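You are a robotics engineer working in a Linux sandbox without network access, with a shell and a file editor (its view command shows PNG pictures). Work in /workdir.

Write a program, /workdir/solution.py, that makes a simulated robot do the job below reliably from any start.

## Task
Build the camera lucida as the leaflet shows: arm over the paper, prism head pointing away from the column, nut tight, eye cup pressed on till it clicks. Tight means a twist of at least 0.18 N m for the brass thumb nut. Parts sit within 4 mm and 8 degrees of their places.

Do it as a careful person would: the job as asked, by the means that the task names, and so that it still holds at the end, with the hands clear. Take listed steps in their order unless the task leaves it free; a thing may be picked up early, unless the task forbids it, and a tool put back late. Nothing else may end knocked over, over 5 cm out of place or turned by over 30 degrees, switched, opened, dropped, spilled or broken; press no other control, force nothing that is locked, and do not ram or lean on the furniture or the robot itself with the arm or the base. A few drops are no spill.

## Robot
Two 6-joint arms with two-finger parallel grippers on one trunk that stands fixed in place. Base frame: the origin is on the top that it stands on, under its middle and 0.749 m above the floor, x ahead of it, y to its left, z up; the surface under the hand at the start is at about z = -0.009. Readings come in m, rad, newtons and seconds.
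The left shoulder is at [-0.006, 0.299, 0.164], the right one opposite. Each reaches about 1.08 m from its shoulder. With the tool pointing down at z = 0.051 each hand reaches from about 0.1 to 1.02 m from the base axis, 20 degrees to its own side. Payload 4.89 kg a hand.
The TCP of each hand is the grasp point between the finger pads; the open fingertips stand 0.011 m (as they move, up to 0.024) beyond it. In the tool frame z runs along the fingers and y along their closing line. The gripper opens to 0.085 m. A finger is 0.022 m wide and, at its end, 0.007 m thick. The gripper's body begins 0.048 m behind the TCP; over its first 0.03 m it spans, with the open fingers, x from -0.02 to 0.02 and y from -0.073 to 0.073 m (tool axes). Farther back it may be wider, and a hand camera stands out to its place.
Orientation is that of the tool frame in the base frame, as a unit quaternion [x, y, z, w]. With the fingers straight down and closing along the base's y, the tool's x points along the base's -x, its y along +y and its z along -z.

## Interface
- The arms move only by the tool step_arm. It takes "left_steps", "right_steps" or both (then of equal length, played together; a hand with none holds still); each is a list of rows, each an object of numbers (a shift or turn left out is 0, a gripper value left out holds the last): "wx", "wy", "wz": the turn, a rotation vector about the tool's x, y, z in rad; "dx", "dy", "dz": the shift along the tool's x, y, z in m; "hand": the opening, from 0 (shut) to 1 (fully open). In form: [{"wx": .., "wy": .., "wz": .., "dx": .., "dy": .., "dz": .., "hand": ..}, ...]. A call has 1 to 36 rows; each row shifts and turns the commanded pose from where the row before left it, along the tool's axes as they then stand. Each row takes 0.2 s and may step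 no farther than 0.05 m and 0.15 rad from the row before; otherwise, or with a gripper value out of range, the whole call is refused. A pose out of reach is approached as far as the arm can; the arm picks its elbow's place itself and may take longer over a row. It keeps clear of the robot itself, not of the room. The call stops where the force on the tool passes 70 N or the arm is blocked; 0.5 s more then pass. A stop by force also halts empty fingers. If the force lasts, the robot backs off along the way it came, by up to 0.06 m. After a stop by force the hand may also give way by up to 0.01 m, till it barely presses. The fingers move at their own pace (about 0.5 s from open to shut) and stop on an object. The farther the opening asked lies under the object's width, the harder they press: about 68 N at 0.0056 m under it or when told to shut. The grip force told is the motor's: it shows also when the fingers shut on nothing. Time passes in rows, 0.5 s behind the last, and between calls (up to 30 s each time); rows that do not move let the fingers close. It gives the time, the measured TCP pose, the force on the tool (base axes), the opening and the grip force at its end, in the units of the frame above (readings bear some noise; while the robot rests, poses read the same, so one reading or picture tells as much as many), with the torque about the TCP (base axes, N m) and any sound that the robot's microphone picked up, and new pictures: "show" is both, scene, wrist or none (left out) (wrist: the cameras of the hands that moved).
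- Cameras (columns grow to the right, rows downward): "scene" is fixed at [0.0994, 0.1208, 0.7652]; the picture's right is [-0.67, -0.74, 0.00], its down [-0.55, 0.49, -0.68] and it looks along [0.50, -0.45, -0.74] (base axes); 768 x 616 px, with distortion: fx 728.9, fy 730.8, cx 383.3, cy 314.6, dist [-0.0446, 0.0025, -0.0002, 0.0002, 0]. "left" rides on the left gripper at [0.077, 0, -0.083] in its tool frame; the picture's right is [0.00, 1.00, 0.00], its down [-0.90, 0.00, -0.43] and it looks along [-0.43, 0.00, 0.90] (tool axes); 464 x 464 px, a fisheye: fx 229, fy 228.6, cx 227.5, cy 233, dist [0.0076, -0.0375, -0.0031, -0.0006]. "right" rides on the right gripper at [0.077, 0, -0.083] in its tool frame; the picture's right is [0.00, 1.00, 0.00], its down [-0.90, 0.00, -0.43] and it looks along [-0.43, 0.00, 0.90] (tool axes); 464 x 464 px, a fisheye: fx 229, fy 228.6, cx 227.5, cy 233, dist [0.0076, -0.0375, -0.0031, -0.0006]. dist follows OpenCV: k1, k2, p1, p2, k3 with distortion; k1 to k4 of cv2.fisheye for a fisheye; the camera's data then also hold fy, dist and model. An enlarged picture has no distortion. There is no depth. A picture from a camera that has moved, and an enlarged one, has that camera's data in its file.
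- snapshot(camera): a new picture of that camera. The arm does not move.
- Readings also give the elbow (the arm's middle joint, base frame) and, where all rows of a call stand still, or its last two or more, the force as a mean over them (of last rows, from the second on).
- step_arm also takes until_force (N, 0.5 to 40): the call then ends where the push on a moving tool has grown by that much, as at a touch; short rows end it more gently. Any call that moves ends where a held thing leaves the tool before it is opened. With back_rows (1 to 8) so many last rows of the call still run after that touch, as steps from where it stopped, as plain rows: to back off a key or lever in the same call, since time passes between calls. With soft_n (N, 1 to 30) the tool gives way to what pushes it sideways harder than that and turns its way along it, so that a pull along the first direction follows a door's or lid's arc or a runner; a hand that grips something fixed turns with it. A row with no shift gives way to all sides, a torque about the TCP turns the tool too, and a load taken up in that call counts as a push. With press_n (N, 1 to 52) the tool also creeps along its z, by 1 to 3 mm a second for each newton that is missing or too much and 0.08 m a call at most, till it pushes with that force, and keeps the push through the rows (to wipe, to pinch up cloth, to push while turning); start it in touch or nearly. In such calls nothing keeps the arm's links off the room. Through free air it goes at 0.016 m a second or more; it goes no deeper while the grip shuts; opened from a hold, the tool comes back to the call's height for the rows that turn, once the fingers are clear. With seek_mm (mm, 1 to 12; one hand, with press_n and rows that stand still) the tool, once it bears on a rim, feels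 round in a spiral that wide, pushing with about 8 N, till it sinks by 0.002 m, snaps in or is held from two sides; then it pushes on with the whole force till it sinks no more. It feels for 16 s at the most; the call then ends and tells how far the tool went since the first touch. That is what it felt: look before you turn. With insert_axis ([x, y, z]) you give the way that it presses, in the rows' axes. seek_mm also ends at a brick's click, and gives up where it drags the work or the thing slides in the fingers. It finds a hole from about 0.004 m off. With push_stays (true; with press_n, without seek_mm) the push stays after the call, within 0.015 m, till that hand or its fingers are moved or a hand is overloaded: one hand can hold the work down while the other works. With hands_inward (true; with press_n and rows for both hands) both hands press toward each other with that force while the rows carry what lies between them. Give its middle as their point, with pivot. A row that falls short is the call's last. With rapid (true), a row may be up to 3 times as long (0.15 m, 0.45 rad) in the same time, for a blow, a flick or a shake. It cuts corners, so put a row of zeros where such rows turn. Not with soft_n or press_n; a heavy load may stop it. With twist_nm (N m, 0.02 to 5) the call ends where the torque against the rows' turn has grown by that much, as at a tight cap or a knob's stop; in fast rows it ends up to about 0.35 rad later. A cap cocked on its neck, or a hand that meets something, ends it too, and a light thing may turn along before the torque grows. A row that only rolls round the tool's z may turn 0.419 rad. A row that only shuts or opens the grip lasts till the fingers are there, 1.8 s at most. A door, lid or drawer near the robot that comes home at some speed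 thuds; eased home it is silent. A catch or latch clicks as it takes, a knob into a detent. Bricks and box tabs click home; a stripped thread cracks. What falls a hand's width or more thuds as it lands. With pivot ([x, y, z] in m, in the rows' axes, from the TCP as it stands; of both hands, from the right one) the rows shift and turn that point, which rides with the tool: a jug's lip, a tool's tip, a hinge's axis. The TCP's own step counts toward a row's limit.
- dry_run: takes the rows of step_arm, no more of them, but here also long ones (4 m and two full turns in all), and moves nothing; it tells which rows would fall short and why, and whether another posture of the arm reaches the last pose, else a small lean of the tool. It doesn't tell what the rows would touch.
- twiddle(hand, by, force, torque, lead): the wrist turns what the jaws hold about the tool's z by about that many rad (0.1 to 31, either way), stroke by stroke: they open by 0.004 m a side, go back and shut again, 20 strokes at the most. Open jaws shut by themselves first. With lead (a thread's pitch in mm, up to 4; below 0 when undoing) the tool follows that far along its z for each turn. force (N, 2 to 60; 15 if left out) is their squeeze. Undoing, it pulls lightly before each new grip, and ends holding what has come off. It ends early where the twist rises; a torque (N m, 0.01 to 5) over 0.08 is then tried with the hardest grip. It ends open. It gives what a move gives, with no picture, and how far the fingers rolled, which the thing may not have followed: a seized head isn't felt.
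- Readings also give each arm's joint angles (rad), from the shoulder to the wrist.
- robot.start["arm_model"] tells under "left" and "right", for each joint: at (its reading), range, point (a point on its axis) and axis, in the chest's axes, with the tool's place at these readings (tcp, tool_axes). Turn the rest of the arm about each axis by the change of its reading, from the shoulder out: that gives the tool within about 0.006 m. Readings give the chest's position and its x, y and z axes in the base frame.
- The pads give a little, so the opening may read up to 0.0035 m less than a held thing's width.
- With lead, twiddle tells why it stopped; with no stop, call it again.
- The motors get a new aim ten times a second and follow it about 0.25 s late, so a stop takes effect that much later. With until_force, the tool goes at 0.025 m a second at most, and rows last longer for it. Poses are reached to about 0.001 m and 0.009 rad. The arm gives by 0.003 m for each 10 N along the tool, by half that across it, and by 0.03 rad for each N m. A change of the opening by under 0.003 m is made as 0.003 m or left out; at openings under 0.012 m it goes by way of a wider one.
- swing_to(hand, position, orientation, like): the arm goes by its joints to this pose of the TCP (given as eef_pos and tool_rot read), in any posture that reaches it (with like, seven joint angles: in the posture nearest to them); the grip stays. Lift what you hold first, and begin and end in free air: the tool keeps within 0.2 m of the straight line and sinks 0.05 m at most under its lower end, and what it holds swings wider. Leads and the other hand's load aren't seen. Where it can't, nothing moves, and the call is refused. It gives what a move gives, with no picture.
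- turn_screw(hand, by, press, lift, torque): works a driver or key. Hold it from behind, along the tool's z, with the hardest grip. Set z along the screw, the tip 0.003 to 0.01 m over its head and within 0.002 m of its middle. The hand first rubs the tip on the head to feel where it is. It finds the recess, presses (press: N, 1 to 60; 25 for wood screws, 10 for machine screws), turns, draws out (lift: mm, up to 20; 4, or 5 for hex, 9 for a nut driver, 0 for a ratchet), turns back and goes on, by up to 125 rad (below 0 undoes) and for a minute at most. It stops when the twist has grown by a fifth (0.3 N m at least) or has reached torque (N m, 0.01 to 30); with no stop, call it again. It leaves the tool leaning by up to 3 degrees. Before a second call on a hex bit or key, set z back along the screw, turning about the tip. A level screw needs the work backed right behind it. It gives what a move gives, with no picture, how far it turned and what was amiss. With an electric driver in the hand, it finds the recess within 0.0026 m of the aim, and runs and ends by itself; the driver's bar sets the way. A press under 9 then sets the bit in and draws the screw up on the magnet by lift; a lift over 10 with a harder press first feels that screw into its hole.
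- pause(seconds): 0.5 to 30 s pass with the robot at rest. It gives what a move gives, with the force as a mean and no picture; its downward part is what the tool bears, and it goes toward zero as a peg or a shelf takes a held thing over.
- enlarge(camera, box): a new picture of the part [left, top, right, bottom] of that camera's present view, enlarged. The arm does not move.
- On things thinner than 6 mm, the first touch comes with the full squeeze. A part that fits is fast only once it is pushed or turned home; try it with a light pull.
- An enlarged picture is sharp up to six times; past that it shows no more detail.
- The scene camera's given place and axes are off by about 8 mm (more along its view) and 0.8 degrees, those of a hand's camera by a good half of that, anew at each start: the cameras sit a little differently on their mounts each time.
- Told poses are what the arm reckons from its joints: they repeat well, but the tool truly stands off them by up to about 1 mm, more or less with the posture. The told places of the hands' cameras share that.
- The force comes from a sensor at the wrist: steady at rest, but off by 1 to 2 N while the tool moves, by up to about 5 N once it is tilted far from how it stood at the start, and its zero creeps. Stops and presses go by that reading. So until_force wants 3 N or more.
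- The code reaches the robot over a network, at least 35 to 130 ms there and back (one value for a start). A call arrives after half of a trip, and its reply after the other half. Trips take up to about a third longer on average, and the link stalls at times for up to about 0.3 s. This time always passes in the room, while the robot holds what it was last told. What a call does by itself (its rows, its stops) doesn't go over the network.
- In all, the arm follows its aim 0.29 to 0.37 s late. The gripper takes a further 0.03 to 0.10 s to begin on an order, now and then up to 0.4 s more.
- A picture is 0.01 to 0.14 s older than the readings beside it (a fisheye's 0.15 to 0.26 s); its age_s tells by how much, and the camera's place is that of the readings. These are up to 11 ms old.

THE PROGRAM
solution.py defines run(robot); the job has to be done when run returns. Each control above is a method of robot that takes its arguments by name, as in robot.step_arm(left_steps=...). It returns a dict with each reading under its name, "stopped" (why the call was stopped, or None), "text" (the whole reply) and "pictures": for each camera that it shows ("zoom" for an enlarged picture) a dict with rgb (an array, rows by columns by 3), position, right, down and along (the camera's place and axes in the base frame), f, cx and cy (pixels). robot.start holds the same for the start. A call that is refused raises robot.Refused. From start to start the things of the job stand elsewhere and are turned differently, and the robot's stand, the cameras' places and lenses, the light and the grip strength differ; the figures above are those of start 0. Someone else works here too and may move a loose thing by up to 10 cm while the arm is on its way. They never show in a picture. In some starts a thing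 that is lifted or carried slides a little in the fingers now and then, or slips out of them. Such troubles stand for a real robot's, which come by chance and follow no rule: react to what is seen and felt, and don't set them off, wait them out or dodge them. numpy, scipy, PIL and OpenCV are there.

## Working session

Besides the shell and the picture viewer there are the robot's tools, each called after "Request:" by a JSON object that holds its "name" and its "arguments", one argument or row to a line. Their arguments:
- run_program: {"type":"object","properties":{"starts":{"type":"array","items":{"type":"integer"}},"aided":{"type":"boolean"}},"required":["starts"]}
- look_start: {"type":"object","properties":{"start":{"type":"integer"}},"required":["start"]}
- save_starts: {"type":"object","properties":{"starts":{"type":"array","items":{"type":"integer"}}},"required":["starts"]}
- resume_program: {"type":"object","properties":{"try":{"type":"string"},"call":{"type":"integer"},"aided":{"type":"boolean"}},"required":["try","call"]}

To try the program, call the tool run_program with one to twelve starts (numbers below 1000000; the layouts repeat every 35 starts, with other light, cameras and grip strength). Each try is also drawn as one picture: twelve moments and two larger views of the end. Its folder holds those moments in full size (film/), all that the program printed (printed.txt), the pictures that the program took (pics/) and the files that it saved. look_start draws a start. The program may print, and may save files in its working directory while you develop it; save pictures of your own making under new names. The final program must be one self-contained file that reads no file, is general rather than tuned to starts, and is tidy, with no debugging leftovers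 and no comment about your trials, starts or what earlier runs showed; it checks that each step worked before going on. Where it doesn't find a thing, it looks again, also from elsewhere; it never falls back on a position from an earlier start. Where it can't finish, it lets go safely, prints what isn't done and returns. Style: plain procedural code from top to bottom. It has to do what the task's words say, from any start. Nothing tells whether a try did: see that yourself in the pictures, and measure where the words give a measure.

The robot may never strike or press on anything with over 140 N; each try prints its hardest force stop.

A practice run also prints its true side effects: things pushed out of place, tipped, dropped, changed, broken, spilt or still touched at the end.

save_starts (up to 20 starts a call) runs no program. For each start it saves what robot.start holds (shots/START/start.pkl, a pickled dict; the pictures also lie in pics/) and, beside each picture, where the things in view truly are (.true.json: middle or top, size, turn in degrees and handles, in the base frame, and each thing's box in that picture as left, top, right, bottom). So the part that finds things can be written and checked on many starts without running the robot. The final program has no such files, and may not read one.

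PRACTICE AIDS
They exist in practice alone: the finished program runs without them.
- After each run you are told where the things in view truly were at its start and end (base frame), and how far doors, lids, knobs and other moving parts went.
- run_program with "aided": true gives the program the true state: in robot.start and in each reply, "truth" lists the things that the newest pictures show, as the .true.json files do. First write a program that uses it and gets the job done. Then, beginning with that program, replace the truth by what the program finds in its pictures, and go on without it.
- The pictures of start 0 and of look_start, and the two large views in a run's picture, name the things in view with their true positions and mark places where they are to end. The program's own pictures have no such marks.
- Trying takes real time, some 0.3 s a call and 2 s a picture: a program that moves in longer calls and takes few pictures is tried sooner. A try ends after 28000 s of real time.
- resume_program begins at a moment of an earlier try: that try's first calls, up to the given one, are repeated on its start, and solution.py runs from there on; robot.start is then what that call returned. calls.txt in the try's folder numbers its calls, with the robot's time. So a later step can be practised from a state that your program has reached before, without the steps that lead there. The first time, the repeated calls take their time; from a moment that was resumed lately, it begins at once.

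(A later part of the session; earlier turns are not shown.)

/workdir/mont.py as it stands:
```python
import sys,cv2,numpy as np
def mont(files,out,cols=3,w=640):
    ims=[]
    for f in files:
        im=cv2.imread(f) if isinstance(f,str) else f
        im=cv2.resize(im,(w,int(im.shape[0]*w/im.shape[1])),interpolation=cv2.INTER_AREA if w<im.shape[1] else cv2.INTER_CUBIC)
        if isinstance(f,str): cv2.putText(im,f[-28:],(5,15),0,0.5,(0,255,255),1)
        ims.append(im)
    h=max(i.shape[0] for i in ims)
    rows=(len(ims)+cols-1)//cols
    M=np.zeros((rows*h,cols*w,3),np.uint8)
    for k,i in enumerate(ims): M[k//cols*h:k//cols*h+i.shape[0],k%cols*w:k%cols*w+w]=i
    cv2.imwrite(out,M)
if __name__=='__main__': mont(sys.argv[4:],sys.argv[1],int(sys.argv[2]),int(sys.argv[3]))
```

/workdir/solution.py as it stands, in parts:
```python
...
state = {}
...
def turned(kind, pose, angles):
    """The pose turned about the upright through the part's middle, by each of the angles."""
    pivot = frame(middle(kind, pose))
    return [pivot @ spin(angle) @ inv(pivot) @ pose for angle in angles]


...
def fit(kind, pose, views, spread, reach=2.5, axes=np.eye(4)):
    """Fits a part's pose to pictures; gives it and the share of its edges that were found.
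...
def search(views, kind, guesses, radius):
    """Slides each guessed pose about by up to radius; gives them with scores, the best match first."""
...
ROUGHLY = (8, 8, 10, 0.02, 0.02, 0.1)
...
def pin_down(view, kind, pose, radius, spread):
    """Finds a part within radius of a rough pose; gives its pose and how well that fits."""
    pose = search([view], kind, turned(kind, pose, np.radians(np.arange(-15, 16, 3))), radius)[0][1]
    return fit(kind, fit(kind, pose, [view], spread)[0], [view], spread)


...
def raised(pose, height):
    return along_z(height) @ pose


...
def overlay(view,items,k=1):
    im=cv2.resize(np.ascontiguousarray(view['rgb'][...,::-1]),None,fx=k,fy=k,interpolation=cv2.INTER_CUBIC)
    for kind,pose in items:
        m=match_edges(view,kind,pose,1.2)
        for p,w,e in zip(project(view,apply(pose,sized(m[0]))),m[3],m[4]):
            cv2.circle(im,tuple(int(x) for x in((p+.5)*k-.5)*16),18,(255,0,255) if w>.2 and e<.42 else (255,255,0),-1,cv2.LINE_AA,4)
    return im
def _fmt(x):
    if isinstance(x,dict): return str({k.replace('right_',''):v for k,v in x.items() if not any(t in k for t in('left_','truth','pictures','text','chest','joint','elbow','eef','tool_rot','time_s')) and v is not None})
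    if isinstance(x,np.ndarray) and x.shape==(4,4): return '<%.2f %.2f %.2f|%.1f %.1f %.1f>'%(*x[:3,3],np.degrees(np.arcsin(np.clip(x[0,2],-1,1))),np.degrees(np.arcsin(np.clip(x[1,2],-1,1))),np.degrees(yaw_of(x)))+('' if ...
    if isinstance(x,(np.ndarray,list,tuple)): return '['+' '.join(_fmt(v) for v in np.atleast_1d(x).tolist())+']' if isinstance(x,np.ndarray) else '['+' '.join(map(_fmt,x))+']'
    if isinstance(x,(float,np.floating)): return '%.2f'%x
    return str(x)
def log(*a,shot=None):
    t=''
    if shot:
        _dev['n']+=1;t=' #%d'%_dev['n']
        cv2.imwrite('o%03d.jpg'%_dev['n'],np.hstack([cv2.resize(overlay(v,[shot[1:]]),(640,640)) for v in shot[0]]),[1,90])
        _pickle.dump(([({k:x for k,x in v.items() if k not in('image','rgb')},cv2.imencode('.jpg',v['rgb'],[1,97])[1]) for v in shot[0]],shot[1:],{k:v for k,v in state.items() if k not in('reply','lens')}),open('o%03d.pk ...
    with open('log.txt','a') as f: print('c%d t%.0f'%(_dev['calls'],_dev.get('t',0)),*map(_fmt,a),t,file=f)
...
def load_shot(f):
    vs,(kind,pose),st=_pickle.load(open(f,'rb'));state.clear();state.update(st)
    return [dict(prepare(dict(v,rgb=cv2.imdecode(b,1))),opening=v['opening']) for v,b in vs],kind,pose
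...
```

```bash
cd /workdir && cat src/e_work.py && cat build.py devlib.py r3.py lg
```

```text
# ---------------------------------------------------------------- picking and placing

# The grips on each part: the point between the pads, the turn that brings y onto the closing
# line, the width there, and the tilts about that line in degrees (0 comes from the part's top).
ALL_ROUND = range(-165, 181, 15)
GRIPS = {
    "column": [((0, 0, 103), (0, 0, 0), 24, (0, 15, 30)), ((0, 0, 64), (0, 0, 0), 14.1, (45, 60, 75, 90))],
    "arm": [((34, 0, 7.5), (0, 0, 0), 26, ALL_ROUND), ((30, 0, 7.5), (np.pi / 2, 0, 0), 15, ALL_ROUND)],
    "nut": [((0, 0, 10), (0, 0, 0), 26, range(0, 181, 15))],
    "head": [((-2, 0, 13.5), (0, 0, 0), 30, ALL_ROUND), ((0, 0, 13.5), (0, 0, np.pi / 2), 44, ALL_ROUND)],
    "cup": [((0, 0, 9), (0, 0, 0), 26, range(0, 181, 15))],
}
IN_HAND = (3, 0.3, 3, 0.004, 0.08, 0.01)
GAP = 14                         # how much wider than a part the fingers open
LIFT = 45


def grips(kind, goal_up):
    """Yields the width and the tool poses, in the part's frame, of each grip that suits both the
    part's present rest and one with goal_up pointing up; the fingertips stay off the ground in both."""
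    ups = np.array([state["poses"][kind][2, :3], goal_up])
    spins = [spin(2 * np.pi * k / SYMMETRY[kind]) for k in range(SYMMETRY[kind])]
    for point, turn, width, tilts in GRIPS[kind]:
        heights = ups @ sized(point) + [underside(kind, up) for up in ups]
        tools = []
        for way, tilt, flip in product(spins, np.radians(tilts), (0, np.pi)):
            tool = way @ frame(sized(point), turn) @ frame(turn=(0, tilt, 0)) @ DOWN @ spin(flip)
            x, y, z = (ups @ tool[:3, :3]).T
            if abs(y).max() < 0.35 and z.max() < 0.1 and not any(np.allclose(tool[:3, :3], t[:3, :3]) for t in tools):
                room = (heights - 2 - 11 * abs(x) - (width / 2 + GAP) * abs(y)) / np.maximum(-z, 0.1)
                tools.append(tool @ along_z(min(6.5, *room) - fingertip(sized(width))))
        yield sized(width), tools


def free_spots(kind):
    """Roomy spots on the table, among the places where the kit lay."""
    spots = np.mean(list(combinations_with_replacement(state["places"], 3)), 1)
    spots[:, 2] = state["table"]
    things = [(pose, bounds(other)) for other, pose in state["poses"].items() if other != kind]
    room = np.min([box_distance(spots, *thing) for thing in things + state["leaflets"]], 0)
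    merit = np.minimum(room, 110) - norm(spots[:, :2] - lookout(0)[:2, 3], axis=1) / 5
    return spots[np.argsort(-merit)[:3]]


def options(kind):
    """Yields where a part may go next, best first: (equal poses, depth to slide in, greatest lean)."""
    ways = 2 * np.pi * np.arange(SYMMETRY[kind]) / SYMMETRY[kind]
    yield [seat_of(kind) @ spin(a) for a in ways], sized(STEPS[kind][2]), 1.65 if kind == "column" else 0.6
    for up, free in product(RESTS[kind], free_spots(kind)):
        yield turned(kind, resting(kind, up, free), np.radians(range(0, 360, 30))), 0, 1.3


def goal_for(robot, kind, hold, width, option):
    """The best of an option's poses to which a part can be brought with this hold, or None."""
    goals, depth, most = option
    tools = [goal @ inv(hold) for goal in goals if lean_of(goal @ inv(hold) @ DOWN) < most]
    return next((tool @ hold for tool in workable(robot, tools, width + GAP, (0, 0, depth + 22), [kind], -1)), None)


def plan(robot, kind):
    """Chooses a grip with which a part can be brought to its seat, or else to a handier rest."""
    pose = state["poses"][kind]
    for option in options(kind):
        goal = option[0][0]
        for width, tools in grips(kind, goal[2, :3]):
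            tools = [pose @ tool for tool in tools if lean_of(goal @ tool @ DOWN) < option[2]]
            for tool in workable(robot, tools, width + GAP, (0, 0, LIFT), [kind], 0.5):
                if goal_for(robot, kind, inv(tool) @ pose, width, option) is not None:
                    log("plan", kind, "depth", option[1], "width", width, "tool", tool, "roll", posture(tool)[0])
                    return tool, width
    raise Failed("there is no way to grip it")


def check_hold(robot):
    """Sees how the held part sits in the fingers."""
    kind = state["held"]
    view = close_look(robot, corners(kind, state["tool"] @ state["hold"]), 20)
    tool = view["tool"]
    slides = [frame((x, 0, z), (0, tilt, 0)) for x, z, tilt in product((0, -4, 4), (0, 4), (0, -0.15, 0.15))]
    fits = []
    for slide in slides:
        fits.append(fit(kind, tool @ slide @ state["hold"], [view], IN_HAND, axes=tool))
        if fits[0][1] > 0.75:
            break
    pose, quality = max(fits, key=lambda item: item[1])
    log("hold", kind, quality, fits[0][1], "opening", state["opening"], "change", inv(tool) @ pose @ inv(state["hold"]), shot=([view], kind, pose))
    if quality < 0.5:
        raise Failed(f"the {kind} is not in the fingers as it should be")
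    state["hold"], state["poses"][kind] = inv(tool) @ pose, pose


def feel(robot, goal, force):
    """Goes slowly to the goal; tells whether a touch stopped it."""
    return bool(play(robot, through([goal], 4.5) + [goal, goal], until_force=force))


def surround(robot, kind, tool, width):
    """Brings the open fingers round a part, if it is still in its place."""
    pose = state["poses"][kind]
    set_opening(robot, width + GAP)
    travel(robot, raised(tool, max(LIFT, corners(kind, pose)[:, 2].max() - tool[2, 3] + 35)))
    view = close_look(robot, corners(kind, pose), 20)
    seen, quality = fit(kind, pose, [view], (3, 3, 0.5, 0.01, 0.01, 0.05))
    log("still there", kind, quality, seen[:3, 3] - pose[:3, 3], shot=([view], kind, seen))
    if quality < 0.45 or norm(middle(kind, seen) - middle(kind, pose)) > 3:
        raise Failed("it has been moved")
    if feel(robot, tool, 10):
        raise Failed("the fingers met something on their way to it")


def pick(robot, kind):
    tool, width = plan(robot, kind)
    surround(robot, kind, tool, width)
    set_opening(robot, width - (2.5 if kind == "cup" else 7))
    state.update(held=kind, hold=inv(state["tool"]) @ state["poses"][kind])
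    check_hold(robot)
    move(robot, [raised(tool, LIFT)])
    check_hold(robot)


def check_board(robot, goal):
    """Makes sure that the board still stands where it was measured."""
    board = state["poses"]["board"]
    view = close_look(robot, corners("board", board))
    seen, quality = fit("board", board, [view], ON_TABLE)
    shift = (seen @ inv(board) @ goal - goal)[:2, 3]
    log("board check", quality, shift, shot=([view], "board", seen))
    if quality < 0.45 or norm(shift) > 1.5:
        raise Failed("the board has moved")


def put_down(robot, goal, depth):
    """Brings the held part down on its goal and lets go once it has gone in, or rests there."""
    def gap():
        return (state["tool"] @ state["hold"] - goal)[2, 3]

    kind = state["held"]
    axis = goal[:3, 2] if depth else np.array(UP)
    enough = depth - 4 if depth and kind in FASTENED else 3 if depth else 12
    travel(robot, frame((depth + 22) * axis) @ goal @ inv(state["hold"]))
    check_hold(robot)
    if depth:
        check_board(robot, goal)
    move(robot, [frame((depth + 7) * axis) @ goal @ inv(state["hold"])])
    check_hold(robot)
    tool = frame((goal - state["tool"] @ state["hold"])[:3, 3]) @ state["tool"]
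    play(robot, [frame(h * axis) @ tool for h in np.arange(depth + 6, -6, -2)], until_force=5)
    log("down", gap(), inv(goal) @ state["tool"] @ state["hold"], state["reply"]["right_contact_force"])
    for help_ in ({}, {"seek_mm": 3}):
        if depth and gap() > enough:
            play(robot, [state["tool"]] * 10, press_n=10, insert_axis=(-axis @ tool[:3, :3]).tolist(), **help_)
            log("seek", help_, gap(), inv(goal) @ state["tool"] @ state["hold"], state["reply"])
    if gap() > enough:
        raise Failed("it did not go all the way down")
    state["poses"][kind] = raised(seat_of(kind), gap()) if depth else goal
    let_go(robot)


def let_go(robot):
    """Opens the fingers and draws them up."""
    set_opening(robot, state["opening"] + GAP)
    state["held"] = None
    move(robot, [raised(state["tool"], 30) @ along_z(-30)], 20)
    set_opening(robot, 85)


def carry(robot, kind):
    """Takes the held part to the best place that its hold allows."""
    for option in options(kind):
        goal = goal_for(robot, kind, state["hold"], state["opening"], option)
        if goal is not None:
            return put_down(robot, goal, option[1])
    raise Failed("there is nowhere to put it")


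def seated(kind, proud=3):
    """Tells whether a part is on its seat, standing no higher than so much above it."""
    off = inv(seat_of(kind)) @ state["poses"][kind]
    way = 2 * np.pi / SYMMETRY[kind]
    angle = lean_of(off) if SYMMETRY[kind] > 4 else norm(turn_of(off @ spin(-way * round(yaw_of(off) / way))))
    log("seated?", kind, off)
    return norm(off[:2, 3]) < 3 and -4 < off[2, 3] < proud and angle < 0.12


def from_the_top(robot, kind):
    width, tools = next(grips(kind, UP))
    tools = [frame(state["poses"][kind][:3, 3]) @ tool for tool in tools if lean_of(tool @ DOWN) < 0.1]
    for tool in workable(robot, tools, width + GAP, (0, 0, LIFT), STEPS):
        surround(robot, kind, tool, width)
        return width
    raise Failed("it is out of reach")


def tighten(robot):
    from_the_top(robot, "nut")
    for _ in range(5):
        note(robot.twiddle(hand="right", by=25, force=20, torque=0.3, lead=1.0))
        log("twiddle", state["reply"], inv(seat_of("nut")) @ state["tool"])
        if state["reply"]["stopped"]:
            break
    let_go(robot)


def press(robot):
    width = from_the_top(robot, "cup")
    set_opening(robot, width - 7)
    for force in (10, 20, 30, 40, 50):
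        note(robot.step_arm(right_steps=[{}] * 8, press_n=force))
        log("press", force, state["reply"], inv(seat_of("cup")) @ state["tool"])
        if "click" in str(state["reply"].get("heard")):
            break
    let_go(robot)


FASTENED = {"nut": tighten, "cup": press}


def locate(robot, kind):
    """Measures where a part is, together with what it goes on if it is near that."""
    near = norm((state["poses"][kind] - seat_of(kind))[:3, 3]) < 20
    kinds = dict.fromkeys([kind, STEPS[kind][0], *state["built"][-1:], "board"] if near else [kind])
    if not examine(robot, *kinds):
        survey(robot, [kind])
        if not examine(robot, kind):
            raise Failed("it was not seen clearly")


def find_work(robot, base):
    """Finds the board again, with all that is built on it."""
    before = state["poses"]["board"]
    survey(robot, ["board"])
    for kind in state["built"]:
        state["poses"][kind] = state["poses"]["board"] @ inv(before) @ state["poses"][kind]
    if not examine(robot, *dict.fromkeys([base, "board"])):
        raise Failed(f"the {base} was not seen clearly")


def mount(robot, kind):
    for _ in range(5):
        if not state["held"]:
            locate(robot, kind)
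            if seated(kind, 10 if kind in FASTENED else 3):
                break
            pick(robot, kind)
        carry(robot, kind)
    else:
        raise Failed("it did not go into place")
    if kind in FASTENED:
        mark("fasten " + kind)
        FASTENED[kind](robot)
        locate(robot, kind)
        seated(kind)
    state["built"].append(kind)


def get_ready(robot):
    state["leaflets"] = find_leaflets(survey(robot, ["board", "holder", "column"], 3))
    calibrate(robot)
    survey(robot, ["holder", *STEPS], 3)
    state["places"] = [middle(*item) for item in state["poses"].items()]
    state["far end"] = np.max(state["places"], 0)[0]


def run(robot):
    state.clear()
    state.update(poses={}, leaflets=[], held=None, mount=np.eye(4), scale=USUAL_SCALE, table=-5.0, calibrated=False,
                 lens=robot.start["pictures"]["right"], built=[],
                 base=1000 * np.add(robot.start["chest position"], robot.start["arm_model"]["right"]["point"][0]))
    state["far end"] = np.inf
    note(robot.start)
    park_left_arm(robot)
    move(robot, [raised(state["tool"], max(350 - state["tool"][2, 3], 0)), raised(lookout(0), 70)])
    try:
        get_ready(robot)
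    except Failed as trouble:
        log("FAILED", str(trouble))
        get_ready(robot)
    work(robot)


def work(robot):
    for kind in STEPS:
        if kind in state["built"]:
            continue
        mark(kind)
        for attempt in range(4):
            try:
                if attempt:
                    move(robot, [raised(state["tool"], 45)])
                    if not state["held"]:
                        set_opening(robot, 85)
                    find_work(robot, STEPS[kind][0])
                mount(robot, kind)
                break
            except Failed as trouble:
                log("FAILED", kind, str(trouble), state["tool"])
                mark("failed")
                if "not found" in str(trouble) or "no way" in str(trouble):
                    return
        else:
            return


import sys,glob,re
s=''.join(open(f).read() for f in sorted(glob.glob('src/*.py')))
if 'final' in sys.argv: s=re.sub(r'(?m)^ *(log|mark|scene_shot)\(.*\n','',s)
else: s+=open('devlib.py').read()
for a in sys.argv[1:]:
    if a.endswith('.py'): s+=open(a).read()
compile(s,'solution.py','exec');open('solution.py','w').write(s)


# ---- development only
import pickle as _pickle, sys as _sys
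_dev = dict(n=0, calls=0, out=None)
def overlay(view,items,k=1):
    im=cv2.resize(np.ascontiguousarray(view['rgb'][...,::-1]),None,fx=k,fy=k,interpolation=cv2.INTER_CUBIC)
    for kind,pose in items:
        m=match_edges(view,kind,pose,1.2)
        for p,w,e in zip(project(view,apply(pose,sized(m[0]))),m[3],m[4]):
            cv2.circle(im,tuple(int(x) for x in((p+.5)*k-.5)*16),18,(255,0,255) if w>.2 and e<.42 else (255,255,0),-1,cv2.LINE_AA,4)
    return im
def _fmt(x):
    if isinstance(x,dict): return str({k.replace('right_',''):v for k,v in x.items() if not any(t in k for t in('left_','truth','pictures','text','chest','joint','elbow','eef','tool_rot','time_s')) and v is not None})
    if isinstance(x,np.ndarray) and x.shape==(4,4): return '<%.2f %.2f %.2f|%.1f %.1f %.1f>'%(*x[:3,3],np.degrees(np.arcsin(np.clip(x[0,2],-1,1))),np.degrees(np.arcsin(np.clip(x[1,2],-1,1))),np.degrees(yaw_of(x)))+('' if x[2,2]>0 else 'v')
    if isinstance(x,(np.ndarray,list,tuple)): return '['+' '.join(_fmt(v) for v in np.atleast_1d(x).tolist())+']' if isinstance(x,np.ndarray) else '['+' '.join(map(_fmt,x))+']'
    if isinstance(x,(float,np.floating)): return '%.2f'%x
    return str(x)
def log(*a,shot=None):
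    t=''
    if shot:
        _dev['n']+=1;t=' #%d'%_dev['n']
        cv2.imwrite('o%03d.jpg'%_dev['n'],np.hstack([cv2.resize(overlay(v,[shot[1:]]),(640,640)) for v in shot[0]]),[1,90])
        _pickle.dump(([({k:x for k,x in v.items() if k not in('image','rgb')},cv2.imencode('.jpg',v['rgb'],[1,97])[1]) for v in shot[0]],shot[1:],{k:v for k,v in state.items() if k not in('reply','lens')}),open('o%03d.pkl'%_dev['n'],'wb'))
    with open('log.txt','a') as f: print('c%d t%.0f'%(_dev['calls'],_dev.get('t',0)),*map(_fmt,a),t,file=f)
def mark(tag):
    log('MARK',tag)
    _pickle.dump({k:v for k,v in state.items() if k not in('reply',)},open('state_%d.pkl'%_dev['calls'],'wb'))
def scene_shot(robot,P,h=52):
    c=_dev['scene'];d=P/1e3-c['position'];z=d@c['along']
    u,v=np.clip([c['cx']+c['f']*(d@c['right'])/z,c['cy']+c['f']*(d@c['down'])/z],h,[768-h,616-h])
    r=robot.enlarge(camera='scene',box=[int(u-h),int(v-h),int(u+h),int(v+h)])['pictures']['zoom']
    _dev['n']+=1;cv2.imwrite('o%03d.jpg'%_dev['n'],r['rgb'][...,::-1]);log('scene #%d'%_dev['n']);return r
def show_under(robot,kind):
    back=state['tool'];P=np.array([480,-230,260.]);d=_dev['scene']['position']*1e3-P;a=np.arctan2(d[1],d[0])
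    up=frame(P)@DOWN;travel(robot,up)
    for tilt in(1.9,1.7,1.5,1.3):
        t=frame(P,tilt*np.array([np.sin(a),-np.cos(a),0]))@DOWN
        if reachable(robot,[t]): break
    play(robot,through([t],25,0.07)+[t,t])
    r=scene_shot(robot,apply(t@state['hold'],(0,0,0)))
    _pickle.dump((r,state['tool']@state['hold'],state['scale']),open('under_%s.pkl'%kind,'wb'))
    play(robot,through([up],25,0.07)+[up,up]);check_hold(robot)
def load_shot(f):
    vs,(kind,pose),st=_pickle.load(open(f,'rb'));state.clear();state.update(st)
    return [dict(prepare(dict(v,rgb=cv2.imdecode(b,1))),opening=v['opening']) for v,b in vs],kind,pose
class _Spy:
    def __init__(s,r): s.r=r;s.start=r.start;s.Refused=r.Refused
    def __getattr__(s,n):
        def call(**k):
            r=getattr(s.r,n)(**k);_dev['calls']+=1;_dev['t']=r.get('time_s') or _dev.get('t',0)
            if n=='dry_run':
                if 'dry' not in _dev or 'short' in r['text']: log('dry',r['text'][:110]);_dev['dry']=1
            elif n=='step_arm':
                x={a:b for a,b in r.items() if b and not any(t in a for t in('left_','right_','truth','pictures','text','chest','joints allow','time_s','stopped in'))}
                if x and 'as much as was asked' not in str(x) or 'heard' in x: log('  !',str(x)[:300])
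            return r
        return call
if 'run' in globals():
    _run=run
    def run(robot):
        _dev['scene']=robot.start['pictures'].get('scene')
        _run(_Spy(robot))
NAMES=dict(column='brass column',arm='prism arm',nut='brass thumb nut',head='prism head',cup='eye cup')
def _pack(v): return ({k:x for k,x in v.items() if k not in('image','rgb')},cv2.imencode('.png',v['rgb'])[1])
def work(robot):
    rng=np.random.default_rng()
    def wides():
        out=[];tr={}
        for i in range(3):
            travel(robot,lookout(i)); r=robot.snapshot(camera='right'); v=prepare(r['pictures']['right']); state['tool']=v['tool']; out.append(_pack(v))
            tr.update({t['name']:t for t in r['truth']})
        return out,tr
    old,_=wides()
    for kind in STEPS:
        try:
            examine(robot,kind); pick(robot,kind)
            b=state['poses']['board']
            P=apply(b,sized((rng.uniform(30,200),rng.uniform(-110,40),0))) if rng.random()<.5 else free_spots(kind)[0]
            if kind=='column' and rng.random()<.6: P=state['poses']['holder'][:3,3]+np.r_[rng.normal(size=2)*15,0]
            t=frame(P+(0,0,rng.uniform(120,170)+60*(kind=='column')))@DOWN@spin(rng.uniform(-2,2))
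            a=rng.uniform(0,6.28); t2=t@frame(turn=np.r_[np.cos(a),np.sin(a),0]*rng.uniform(.3,.9)*(.4 if kind=='column' else 1))
            travel(robot,next(workable(robot,[t2],30,least=15),t))
        except Failed as e: log('FAILED',kind,str(e))
        set_opening(robot,85); state['held']=None; state['poses'].pop(kind); robot.pause(seconds=2)
        new,tr=wides()
        t=tr.get(NAMES[kind]); log('truth',kind,str(t))
        if t and t['centre'][2]>-.05:
            spot_=np.r_[1e3*np.array(t['centre'][:2])+rng.uniform(-25,25,2),state['table']]
            R=norm(np.ptp(bounds(kind),axis=0))/2+45
            pts=spot_+np.array([(R,0,15),(-R,0,15),(0,R,15),(0,-R,15)])
            views=[_pack(close_look(robot,pts)) for _ in go_round(robot,spot_+(0,0,15),[(r,0,170 if kind in('arm','column') else 110) for r in(-2,0,2)])]
            _pickle.dump(dict(kind=kind,spot=spot_,truth=t,views=views,old=old,new=new,state={k:v for k,v in state.items() if k not in('reply','lens')}),open('drop_%s.pkl'%kind,'wb'))
            state['poses'][kind]=resting(kind,RESTS[kind][0],np.r_[1e3*np.array(t['centre'][:2]),state['table']])
        else: state['poses'][kind]=frame((0,0,-500))
        old=new
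def options(kind):
    for free in free_spots(kind):
        yield turned(kind, resting(kind, UP, free), np.radians(range(0, 360, 30))), 0, 1.3
#!/bin/bash
# usage: lg rundir [pattern] [max]
grep -E "${2:-.}" runs/$1/log.txt | grep -vE "  fits|calib view|dry every|spot [a-z]+ 0\.[0-4]" | cut -c1-${W:-230} | head -${3:-70}
```

```bash
cd /workdir && for s in 3 4 10 7; do echo == $s; cut -c1-200 runs/018_start$s/log.txt | head -40; done
```

```text
== 3
c5 t9 spot board 0.89 <489.37 -349.89 -19.12|0.1 0.4 16.6>  #1
c6 t9 spot holder 0.66 <295.25 -89.35 -8.98|0.1 0.9 8.6>  #2
c7 t9 spot column 0.14 <311.19 -73.91 0.04|0.1 -0.7 -151.7>  #3
c10 t14 spot column 0.08 <290.11 -80.72 -5.58|0.0 0.9 8.8>  #4
c13 t19 spot column 0.00 <279.83 -73.93 -2.74|0.2 0.9 2.6>  #5
c16 t22 spot column 0.00 <308.93 -103.03 -2.74|0.2 0.9 2.6>  #6
c19 t26 spot column 0.23 <288.04 -91.68 -7.60|-0.2 -1.1 -171.9>  #7
c22 t30 spot column 0.08 <306.28 -85.52 -3.91|-0.3 -1.1 -174.2>  #8
c25 t34 spot column 0.00 <310.69 -73.94 -2.74|-0.0 0.9 14.6>  #9
c25 t34 FAILED not found: column 
c28 t38 spot board 0.90 <489.52 -350.07 -19.24|0.1 0.4 16.6>  #10
c29 t38 spot holder 0.67 <295.29 -89.25 -9.07|-0.1 0.5 8.5>  #11
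c30 t38 spot column 0.16 <310.95 -76.18 -0.75|-0.2 0.6 22.0>  #12
c33 t43 spot column 0.07 <286.27 -76.44 -4.46|-0.1 -0.6 -173.4>  #13
c36 t47 spot column 0.00 <279.97 -73.88 -2.83|-0.1 0.5 8.5>  #14
c39 t51 spot column 0.00 <310.66 -101.44 -2.83|-0.1 0.5 14.5>  #15
c42 t54 spot column 0.21 <289.10 -93.80 -4.50|-0.4 0.1 8.4>  #16
c45 t59 spot column 0.04 <304.60 -104.90 -4.17|-0.3 0.4 7.3>  #17
c48 t63 spot column 0.00 <309.04 -76.95 -2.83|-0.0 0.5 5.5>  #18
== 4
c5 t10 spot board 0.19 <484.14 -434.87 -6.34|0.2 -0.8 162.3>  #1
c6 t10 spot board 0.08 <323.95 -645.80 -6.31|-0.1 -0.5 -46.1>  #2
c7 t10 spot holder 0.78 <351.90 -339.82 2.03|-0.6 0.8 72.9>  #3
c8 t10 spot column 0.14 <341.47 -352.69 5.99|-0.5 0.7 74.1>  #4
c11 t15 spot board 0.90 <327.86 -378.73 10.66|0.2 0.5 -17.3>  #5
c12 t15 spot column 0.25 <354.02 -331.92 5.89|0.5 -1.0 -107.0>  #6
c15 t21 spot column 0.00 <367.36 -325.74 8.27|-0.8 0.6 87.9>  #7
c18 t24 spot column 0.19 <365.25 -344.62 8.25|0.3 -0.7 -119.8>  #8
c21 t28 spot column 0.23 <357.16 -360.20 0.24|0.0 0.8 72.5>  #9
c24 t32 spot column 0.10 <371.52 -356.36 10.27|-1.0 1.1 71.9>  #10
c27 t36 spot column 0.11 <361.00 -351.85 8.26|-0.4 0.9 57.9>  #11
c27 t36 FAILED not found: column 
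c30 t40 spot board 0.27 <323.67 -382.63 -6.48|0.5 2.1 -18.0>  #12
c31 t40 spot board 0.09 <323.62 -646.36 -2.99|0.6 -0.3 -45.9>  #13
c32 t40 spot holder 0.81 <349.10 -338.49 -5.01|-0.0 -0.0 72.9>  #14
c33 t40 spot column 0.15 <337.52 -352.45 1.10|0.0 0.4 71.6>  #15
c36 t45 spot board 0.90 <327.75 -378.73 10.58|0.2 0.6 -17.4>  #16
c37 t45 spot column 0.21 <333.63 -337.74 3.23|-0.2 -0.4 72.9>  #17
c40 t51 spot column 0.00 <352.16 -324.71 1.23|-0.0 -0.0 87.9>  #18
c43 t54 spot column 0.20 <358.07 -350.01 1.23|-0.1 0.1 70.7>  #19
c46 t58 spot column 0.21 <356.51 -356.21 -1.53|0.7 -0.0 -107.3>  #20
c49 t62 spot column 0.07 <360.79 -346.46 1.13|0.1 0.0 73.1>  #21
c52 t66 spot column 0.00 <333.79 -350.74 1.23|-0.0 -0.0 72.9>  #22
== 10
c5 t8 spot board 0.91 <576.94 -230.81 -5.89|-0.2 0.3 -82.6>  #1
c6 t8 spot holder 0.49 <361.15 -92.41 -5.72|-0.0 -0.1 7.1>  #2
c9 t12 spot holder 0.55 <257.25 -103.57 -4.18|0.1 -0.1 7.1>  #3
c10 t12 spot column 0.10 <240.29 -120.06 4.54|1.4 0.3 18.1>  #4
c13 t18 spot column 0.00 <241.98 -88.25 2.06|0.0 -0.1 -7.9>  #5
c16 t21 spot column 0.00 <249.59 -118.90 2.06|0.1 -0.1 10.1>  #6
c19 t25 spot column 0.12 <251.51 -116.68 7.80|0.5 0.6 7.6>  #7
c22 t29 spot column 0.16 <243.78 -95.34 -0.80|-0.4 -0.5 7.2>  #8
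c25 t33 spot column 0.00 <255.69 -114.33 2.06|0.1 -0.1 22.1>  #9
c25 t33 FAILED not found: column 
c28 t36 spot board 0.91 <576.96 -230.75 -6.28|-0.2 0.3 -82.6>  #10
c29 t36 spot holder 0.51 <374.44 -90.19 -7.16|0.1 0.3 7.3>  #11
c30 t36 spot column 0.15 <269.82 -110.94 1.68|-0.0 0.0 -173.0>  #12
c33 t41 spot holder 0.60 <515.34 -246.44 -10.37|0.1 0.0 7.5>  #13
c34 t41 spot column 0.36 <535.29 -250.97 -7.85|-1.0 0.4 -172.6>  #14
c37 t46 spot column 0.06 <522.98 -262.98 -3.98|-0.1 0.1 -179.8>  #15
c40 t49 spot column 0.08 <514.36 -231.36 -3.94|-0.2 0.0 -172.7>  #16
c43 t53 spot column 0.19 <518.72 -248.01 -6.84|-0.1 0.5 163.9>  #17
c46 t57 spot column 0.18 <530.44 -235.61 -3.50|-0.5 0.4 -170.6>  #18
c49 t61 spot column 0.02 <500.03 -261.08 -4.13|0.2 0.0 12.6>  #19
== 7
c5 t9 spot board 0.86 <665.50 -314.64 6.55|0.6 0.2 -166.4>  #1
c6 t9 spot holder 0.00 <650.80 -272.83 -5.00|0.0 0.0 13.0>  #2
c7 t9 spot holder 0.00 <517.39 -386.63 -5.00|0.0 0.0 15.0>  #3
c8 t9 spot holder 0.00 <510.97 -315.28 -5.00|0.0 0.0 15.0>  #4
c11 t14 spot holder 0.00 <511.09 -318.19 -5.00|0.0 0.0 15.0>  #5
c12 t14 spot holder 0.00 <527.15 -387.04 -5.00|0.0 0.0 13.0>  #6
c15 t19 spot holder 0.87 <777.54 -236.13 2.11|-0.8 0.2 11.1>  #7
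c16 t19 spot column 0.92 <777.13 -236.59 9.73|-0.2 0.1 -168.7>  #8
c17 t19 dry every row is in reach 
c19 t23 calib view 0.87 <666.83 -312.73 5.10|0.2 0.5 -166.5>  #9
c23 t32 calib view 0.54 <670.58 -307.75 5.93|0.1 1.2 -166.4>  #10
c26 t38 calib view 0.79 <669.93 -310.20 2.60|0.1 0.3 -166.3>  #11
c29 t44 calib view 0.77 <664.52 -311.37 3.02|-0.2 0.1 -166.3>  #12
c32 t50 calib view 0.59 <667.49 -303.29 8.16|-1.7 -0.6 -166.3>  #13
c35 t55 calib view 0.57 <664.17 -300.89 6.23|-0.2 -0.1 -167.0>  #14
c38 t61 calib view 0.70 <669.18 -312.41 2.58|-0.4 0.5 -166.4>  #15
c38 t61 calibrated [3.01 -2.86 -0.02] [2.36 4.83 -2.39] 983.60 <666.41 -308.08 -3.76|0.5 0.2 -166.2> 0.54 [0.85 0.67 0.64 0.49 0.39 0.76] 
c38 t61 FAILED the pictures of the board do not agree 
c41 t66 spot board 0.86 <665.52 -314.69 6.51|0.6 0.2 -166.4>  #16
c42 t66 spot holder 0.00 <651.50 -273.27 -5.00|0.0 0.0 13.0>  #17
c43 t66 spot holder 0.81 <516.56 -386.83 -5.00|-0.0 -0.0 13.5>  #18
c44 t66 spot column 0.23 <504.96 -391.97 -0.02|-0.6 -0.1 13.5>  #19
c47 t71 spot column 0.17 <532.14 -399.52 2.88|-0.2 -0.5 -166.5>  #20
c50 t75 spot column 0.06 <526.98 -404.34 0.77|-0.1 0.3 -157.4>  #21
c53 t78 spot column 0.07 <506.87 -373.57 1.78|0.0 0.2 -157.9>  #22
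c56 t82 spot column 0.18 <519.30 -390.56 0.25|-0.4 -0.1 -162.9>  #23
c59 t86 spot column 0.18 <514.61 -372.43 1.58|-0.1 0.1 -1.5>  #24
c62 t91 spot column 0.17 <500.89 -403.39 0.93|1.2 0.6 -167.2>  #25
```

```bash
cd /workdir && python3 mont.py /tmp/m.jpg 3 520 runs/018_start3/o002.jpg runs/018_start4/o003.jpg runs/018_start10/o003.jpg runs/018_start10/o013.jpg runs/018_start7/o018.jpg runs/018_start7/o014.jpg; ls runs/018_start3 | head -50 | tr '\n' ' '
```

```text
calls.txt film film.png log.txt o001.jpg o001.pkl o002.jpg o002.pkl o003.jpg o003.pkl o004.jpg o004.pkl o005.jpg o005.pkl o006.jpg o006.pkl o007.jpg o007.pkl o008.jpg o008.pkl o009.jpg o009.pkl o010.jpg o010.pkl o011.jpg o011.pkl o012.jpg o012.pkl o013.jpg o013.pkl o014.jpg o014.pkl o015.jpg o015.pkl o016.jpg o016.pkl o017.jpg o017.pkl o018.jpg o018.pkl pics printed.txt solution.py 
```

View /tmp/m.jpg

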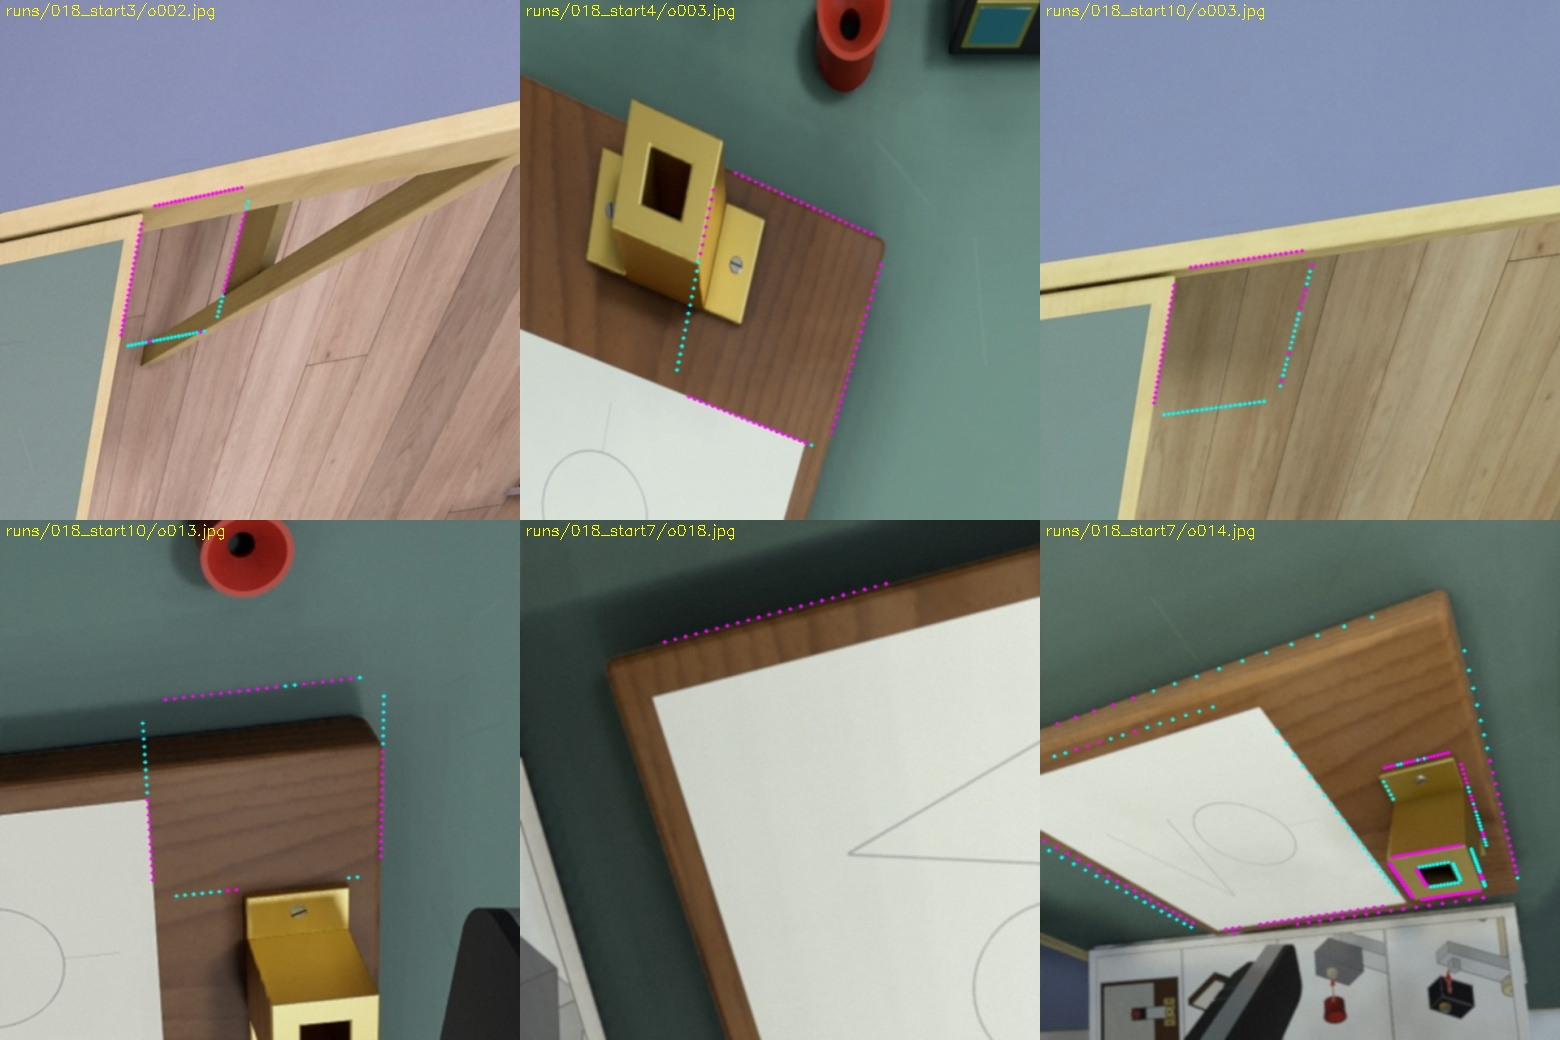

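```bash
cd /workdir && cat > tcal.py <<'EOF'
import re,glob,sys,time
exec(open('solution.py').read())
def sets():
    for d in sorted(glob.glob('runs/01[4-9]*')+glob.glob('runs/02*')):
        try: L=open(d+'/log.txt').read().split('calibrated')[0]
        except: continue
        ns=re.findall(r'calib view .*#(\d+)',L)
        if len(ns)>=6: yield d,ns[:7]
for d,ns in sets():
    out=[]
    for n in ns:
        try: (v,),k,p=load_shot(d+'/o%03d.pkl'%int(n))
        except Exception as e: print(d,e); break
        b=state['poses']['board']
        q0=pin_down(v,'board',b,30,ROUGHLY)[1]
        g=search([v],'board',turned('board',b,np.radians(np.arange(-15,16,3))),30)[0][1]
        R2=(10,10,15,.015,.015,.05)
        q1=fit('board',fit('board',g,[v],R2,5)[0],[v],R2)[1]
        q2=max(pin_down(v,'board',raised(b,u),30,ROUGHLY)[1] for u in(-10,0,10))
        out.append('%.2f/%.2f/%.2f'%(q0,q1,q2))
    print(d[5:],*out)
EOF
time python3 tcal.py
```

```text
014_start0 0.97/0.96/0.97 0.86/0.86/0.86 0.89/0.89/0.89 0.96/0.95/0.96 0.90/0.90/0.90 0.42/0.43/0.83 0.96/0.96/0.96
016_start0 0.96/0.96/0.96 0.25/0.25/0.29 0.34/0.34/0.34 0.30/0.40/0.30 0.21/0.22/0.21 0.27/0.24/0.48 0.24/0.25/0.35
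016_start2 0.96/0.96/0.96 0.82/0.82/0.82 0.94/0.94/0.94 0.91/0.91/0.91 0.84/0.84/0.85 0.78/0.77/0.78 0.86/0.87/0.86
017_start0 0.95/0.95/0.95 0.85/0.85/0.85 0.88/0.88/0.88 0.96/0.96/0.96 0.88/0.89/0.89 0.43/0.36/0.82 0.96/0.96/0.96
017_start2 0.96/0.96/0.96 0.82/0.82/0.83 0.91/0.91/0.91 0.91/0.91/0.91 0.85/0.85/0.86 0.76/0.76/0.76 0.88/0.88/0.89
018_start1 0.94/0.94/0.95 0.84/0.84/0.84 0.91/0.91/0.92 0.89/0.88/0.89 0.88/0.89/0.89 0.83/0.83/0.83 0.95/0.95/0.96
018_start5 0.93/0.93/0.93 0.18/0.19/0.21 0.08/0.06/0.08 0.19/0.19/0.20 0.18/0.19/0.22 0.19/0.20/0.24 0.23/0.22/0.23
018_start6 0.89/0.89/0.90 0.83/0.84/0.84 0.95/0.95/0.95 0.91/0.91/0.91 0.93/0.93/0.93 0.25/0.40/0.80 0.93/0.93/0.93
018_start7 0.86/0.87/0.87 0.55/0.72/0.73 0.78/0.78/0.79 0.75/0.76/0.75 0.60/0.66/0.76 0.57/0.68/0.65 0.69/0.69/0.69
018_start9 0.86/0.87/0.87 0.86/0.86/0.86 0.89/0.88/0.91 0.96/0.96/0.96 0.97/0.98/0.98 0.52/0.47/0.82 0.96/0.96/0.96
real	0m25.383s
user	0m25.481s
sys	0m0.064s
```

```bash
cd /workdir && cat > t2.py <<'EOF'
exec(open('solution.py').read())
ims=[]
for n in range(10,16):
    (v,),k,p=load_shot('runs/018_start7/o%03d.pkl'%n)
    b=state['poses']['board']
    p,q=max((pin_down(v,'board',raised(b,u),30,ROUGHLY) for u in(-10,0,10)),key=lambda x:x[1])
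    print(q,_fmt(p))
    ims.append(cv2.resize(overlay(v,[('board',p)]),(640,640)))
cv2.imwrite('/tmp/m.jpg',np.vstack([np.hstack(ims[:3]),np.hstack(ims[3:])]))
EOF
python3 t2.py; grep -h board shots/7/pics/*scene*.true.json | head -3; python3 - <<'EOF'
import json,glob
for f in glob.glob('/workdir/shots/7/pics/*scene*.true.json'):
    for t in json.load(open(f)): print(str(t)[:250])
EOF
```

```text
0.72523963 <669.28 -304.95 2.76|-0.3 -0.1 -166.4>
0.7866998 <669.93 -310.17 2.56|0.1 0.2 -166.3>
0.75185186 <664.59 -311.37 3.08|-0.3 0.1 -166.3>
0.7610082 <663.21 -307.31 -0.04|0.1 -0.0 -166.4>
0.65003043 <663.51 -306.38 2.72|-0.6 0.1 -166.3>
0.69351614 <669.21 -312.42 2.69|-0.4 0.5 -166.4>
{"time_s": 0.0, "things": [{"name": "lucida board", "centre": [0.582, -0.329, 0.024], "size": [0.227, 0.158, 0.055], "yaw": -166.0, "tilt": 0, "foot_top_z": [-0.004, 0.051], "box": [202, 285, 387, 414]}, {"name": "brass column", "centre": [0.773, -0.23, 0.072], "size": [0.024, 0.024, 0.14], "yaw": -168.0, "tilt": 0, "foot_top_z": [0.002, 0.142], "box": [189, 362, 223, 445]}, {"name": "prism arm", "centre": [0.778, -0.103, 0.01], "size": [0.106, 0.026, 0.029], "yaw": -97.0, "tilt": 0, "foot_top_z": [-0.004, 0.025], "box": [241, 476, 304, 558]}, {"name": "prism head", "centre": [0.315, -0.166, 0.013], "size": [0.043, 0.03, 0.035], "yaw": 29.0, "tilt": 0, "foot_top_z": [-0.004, 0.031], "box": [492, 304, 520, 337]}, {"name": "brass thumb nut", "centre": [0.551, -0.163, 0.004], "size": [0.026, 0.026, 0.016], "yaw": -29.0, "tilt": 0, "foot_top_z": [-0.004, 0.012], "box": [378, 385, 398, 404]}, {"name": "eye cup", "centre": [0.629, -0.151, 0.005], "size": [0.026, 0.026, 0.017], "yaw": -111.0, "tilt": 0, "foot_top_z": [-0.004, 0.013], "box": [338, 416, 358, 439]}, {"name": "leaflet", "centre": [0.539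, -0.547, 0.12], "size": [0.391, 0.179, 0.247], "yaw": -169.0, "tilt": 0, "foot_top_z": [-0.004, 0.243], "box": [88, 94, 360, 357]}]}
time_s
things
```

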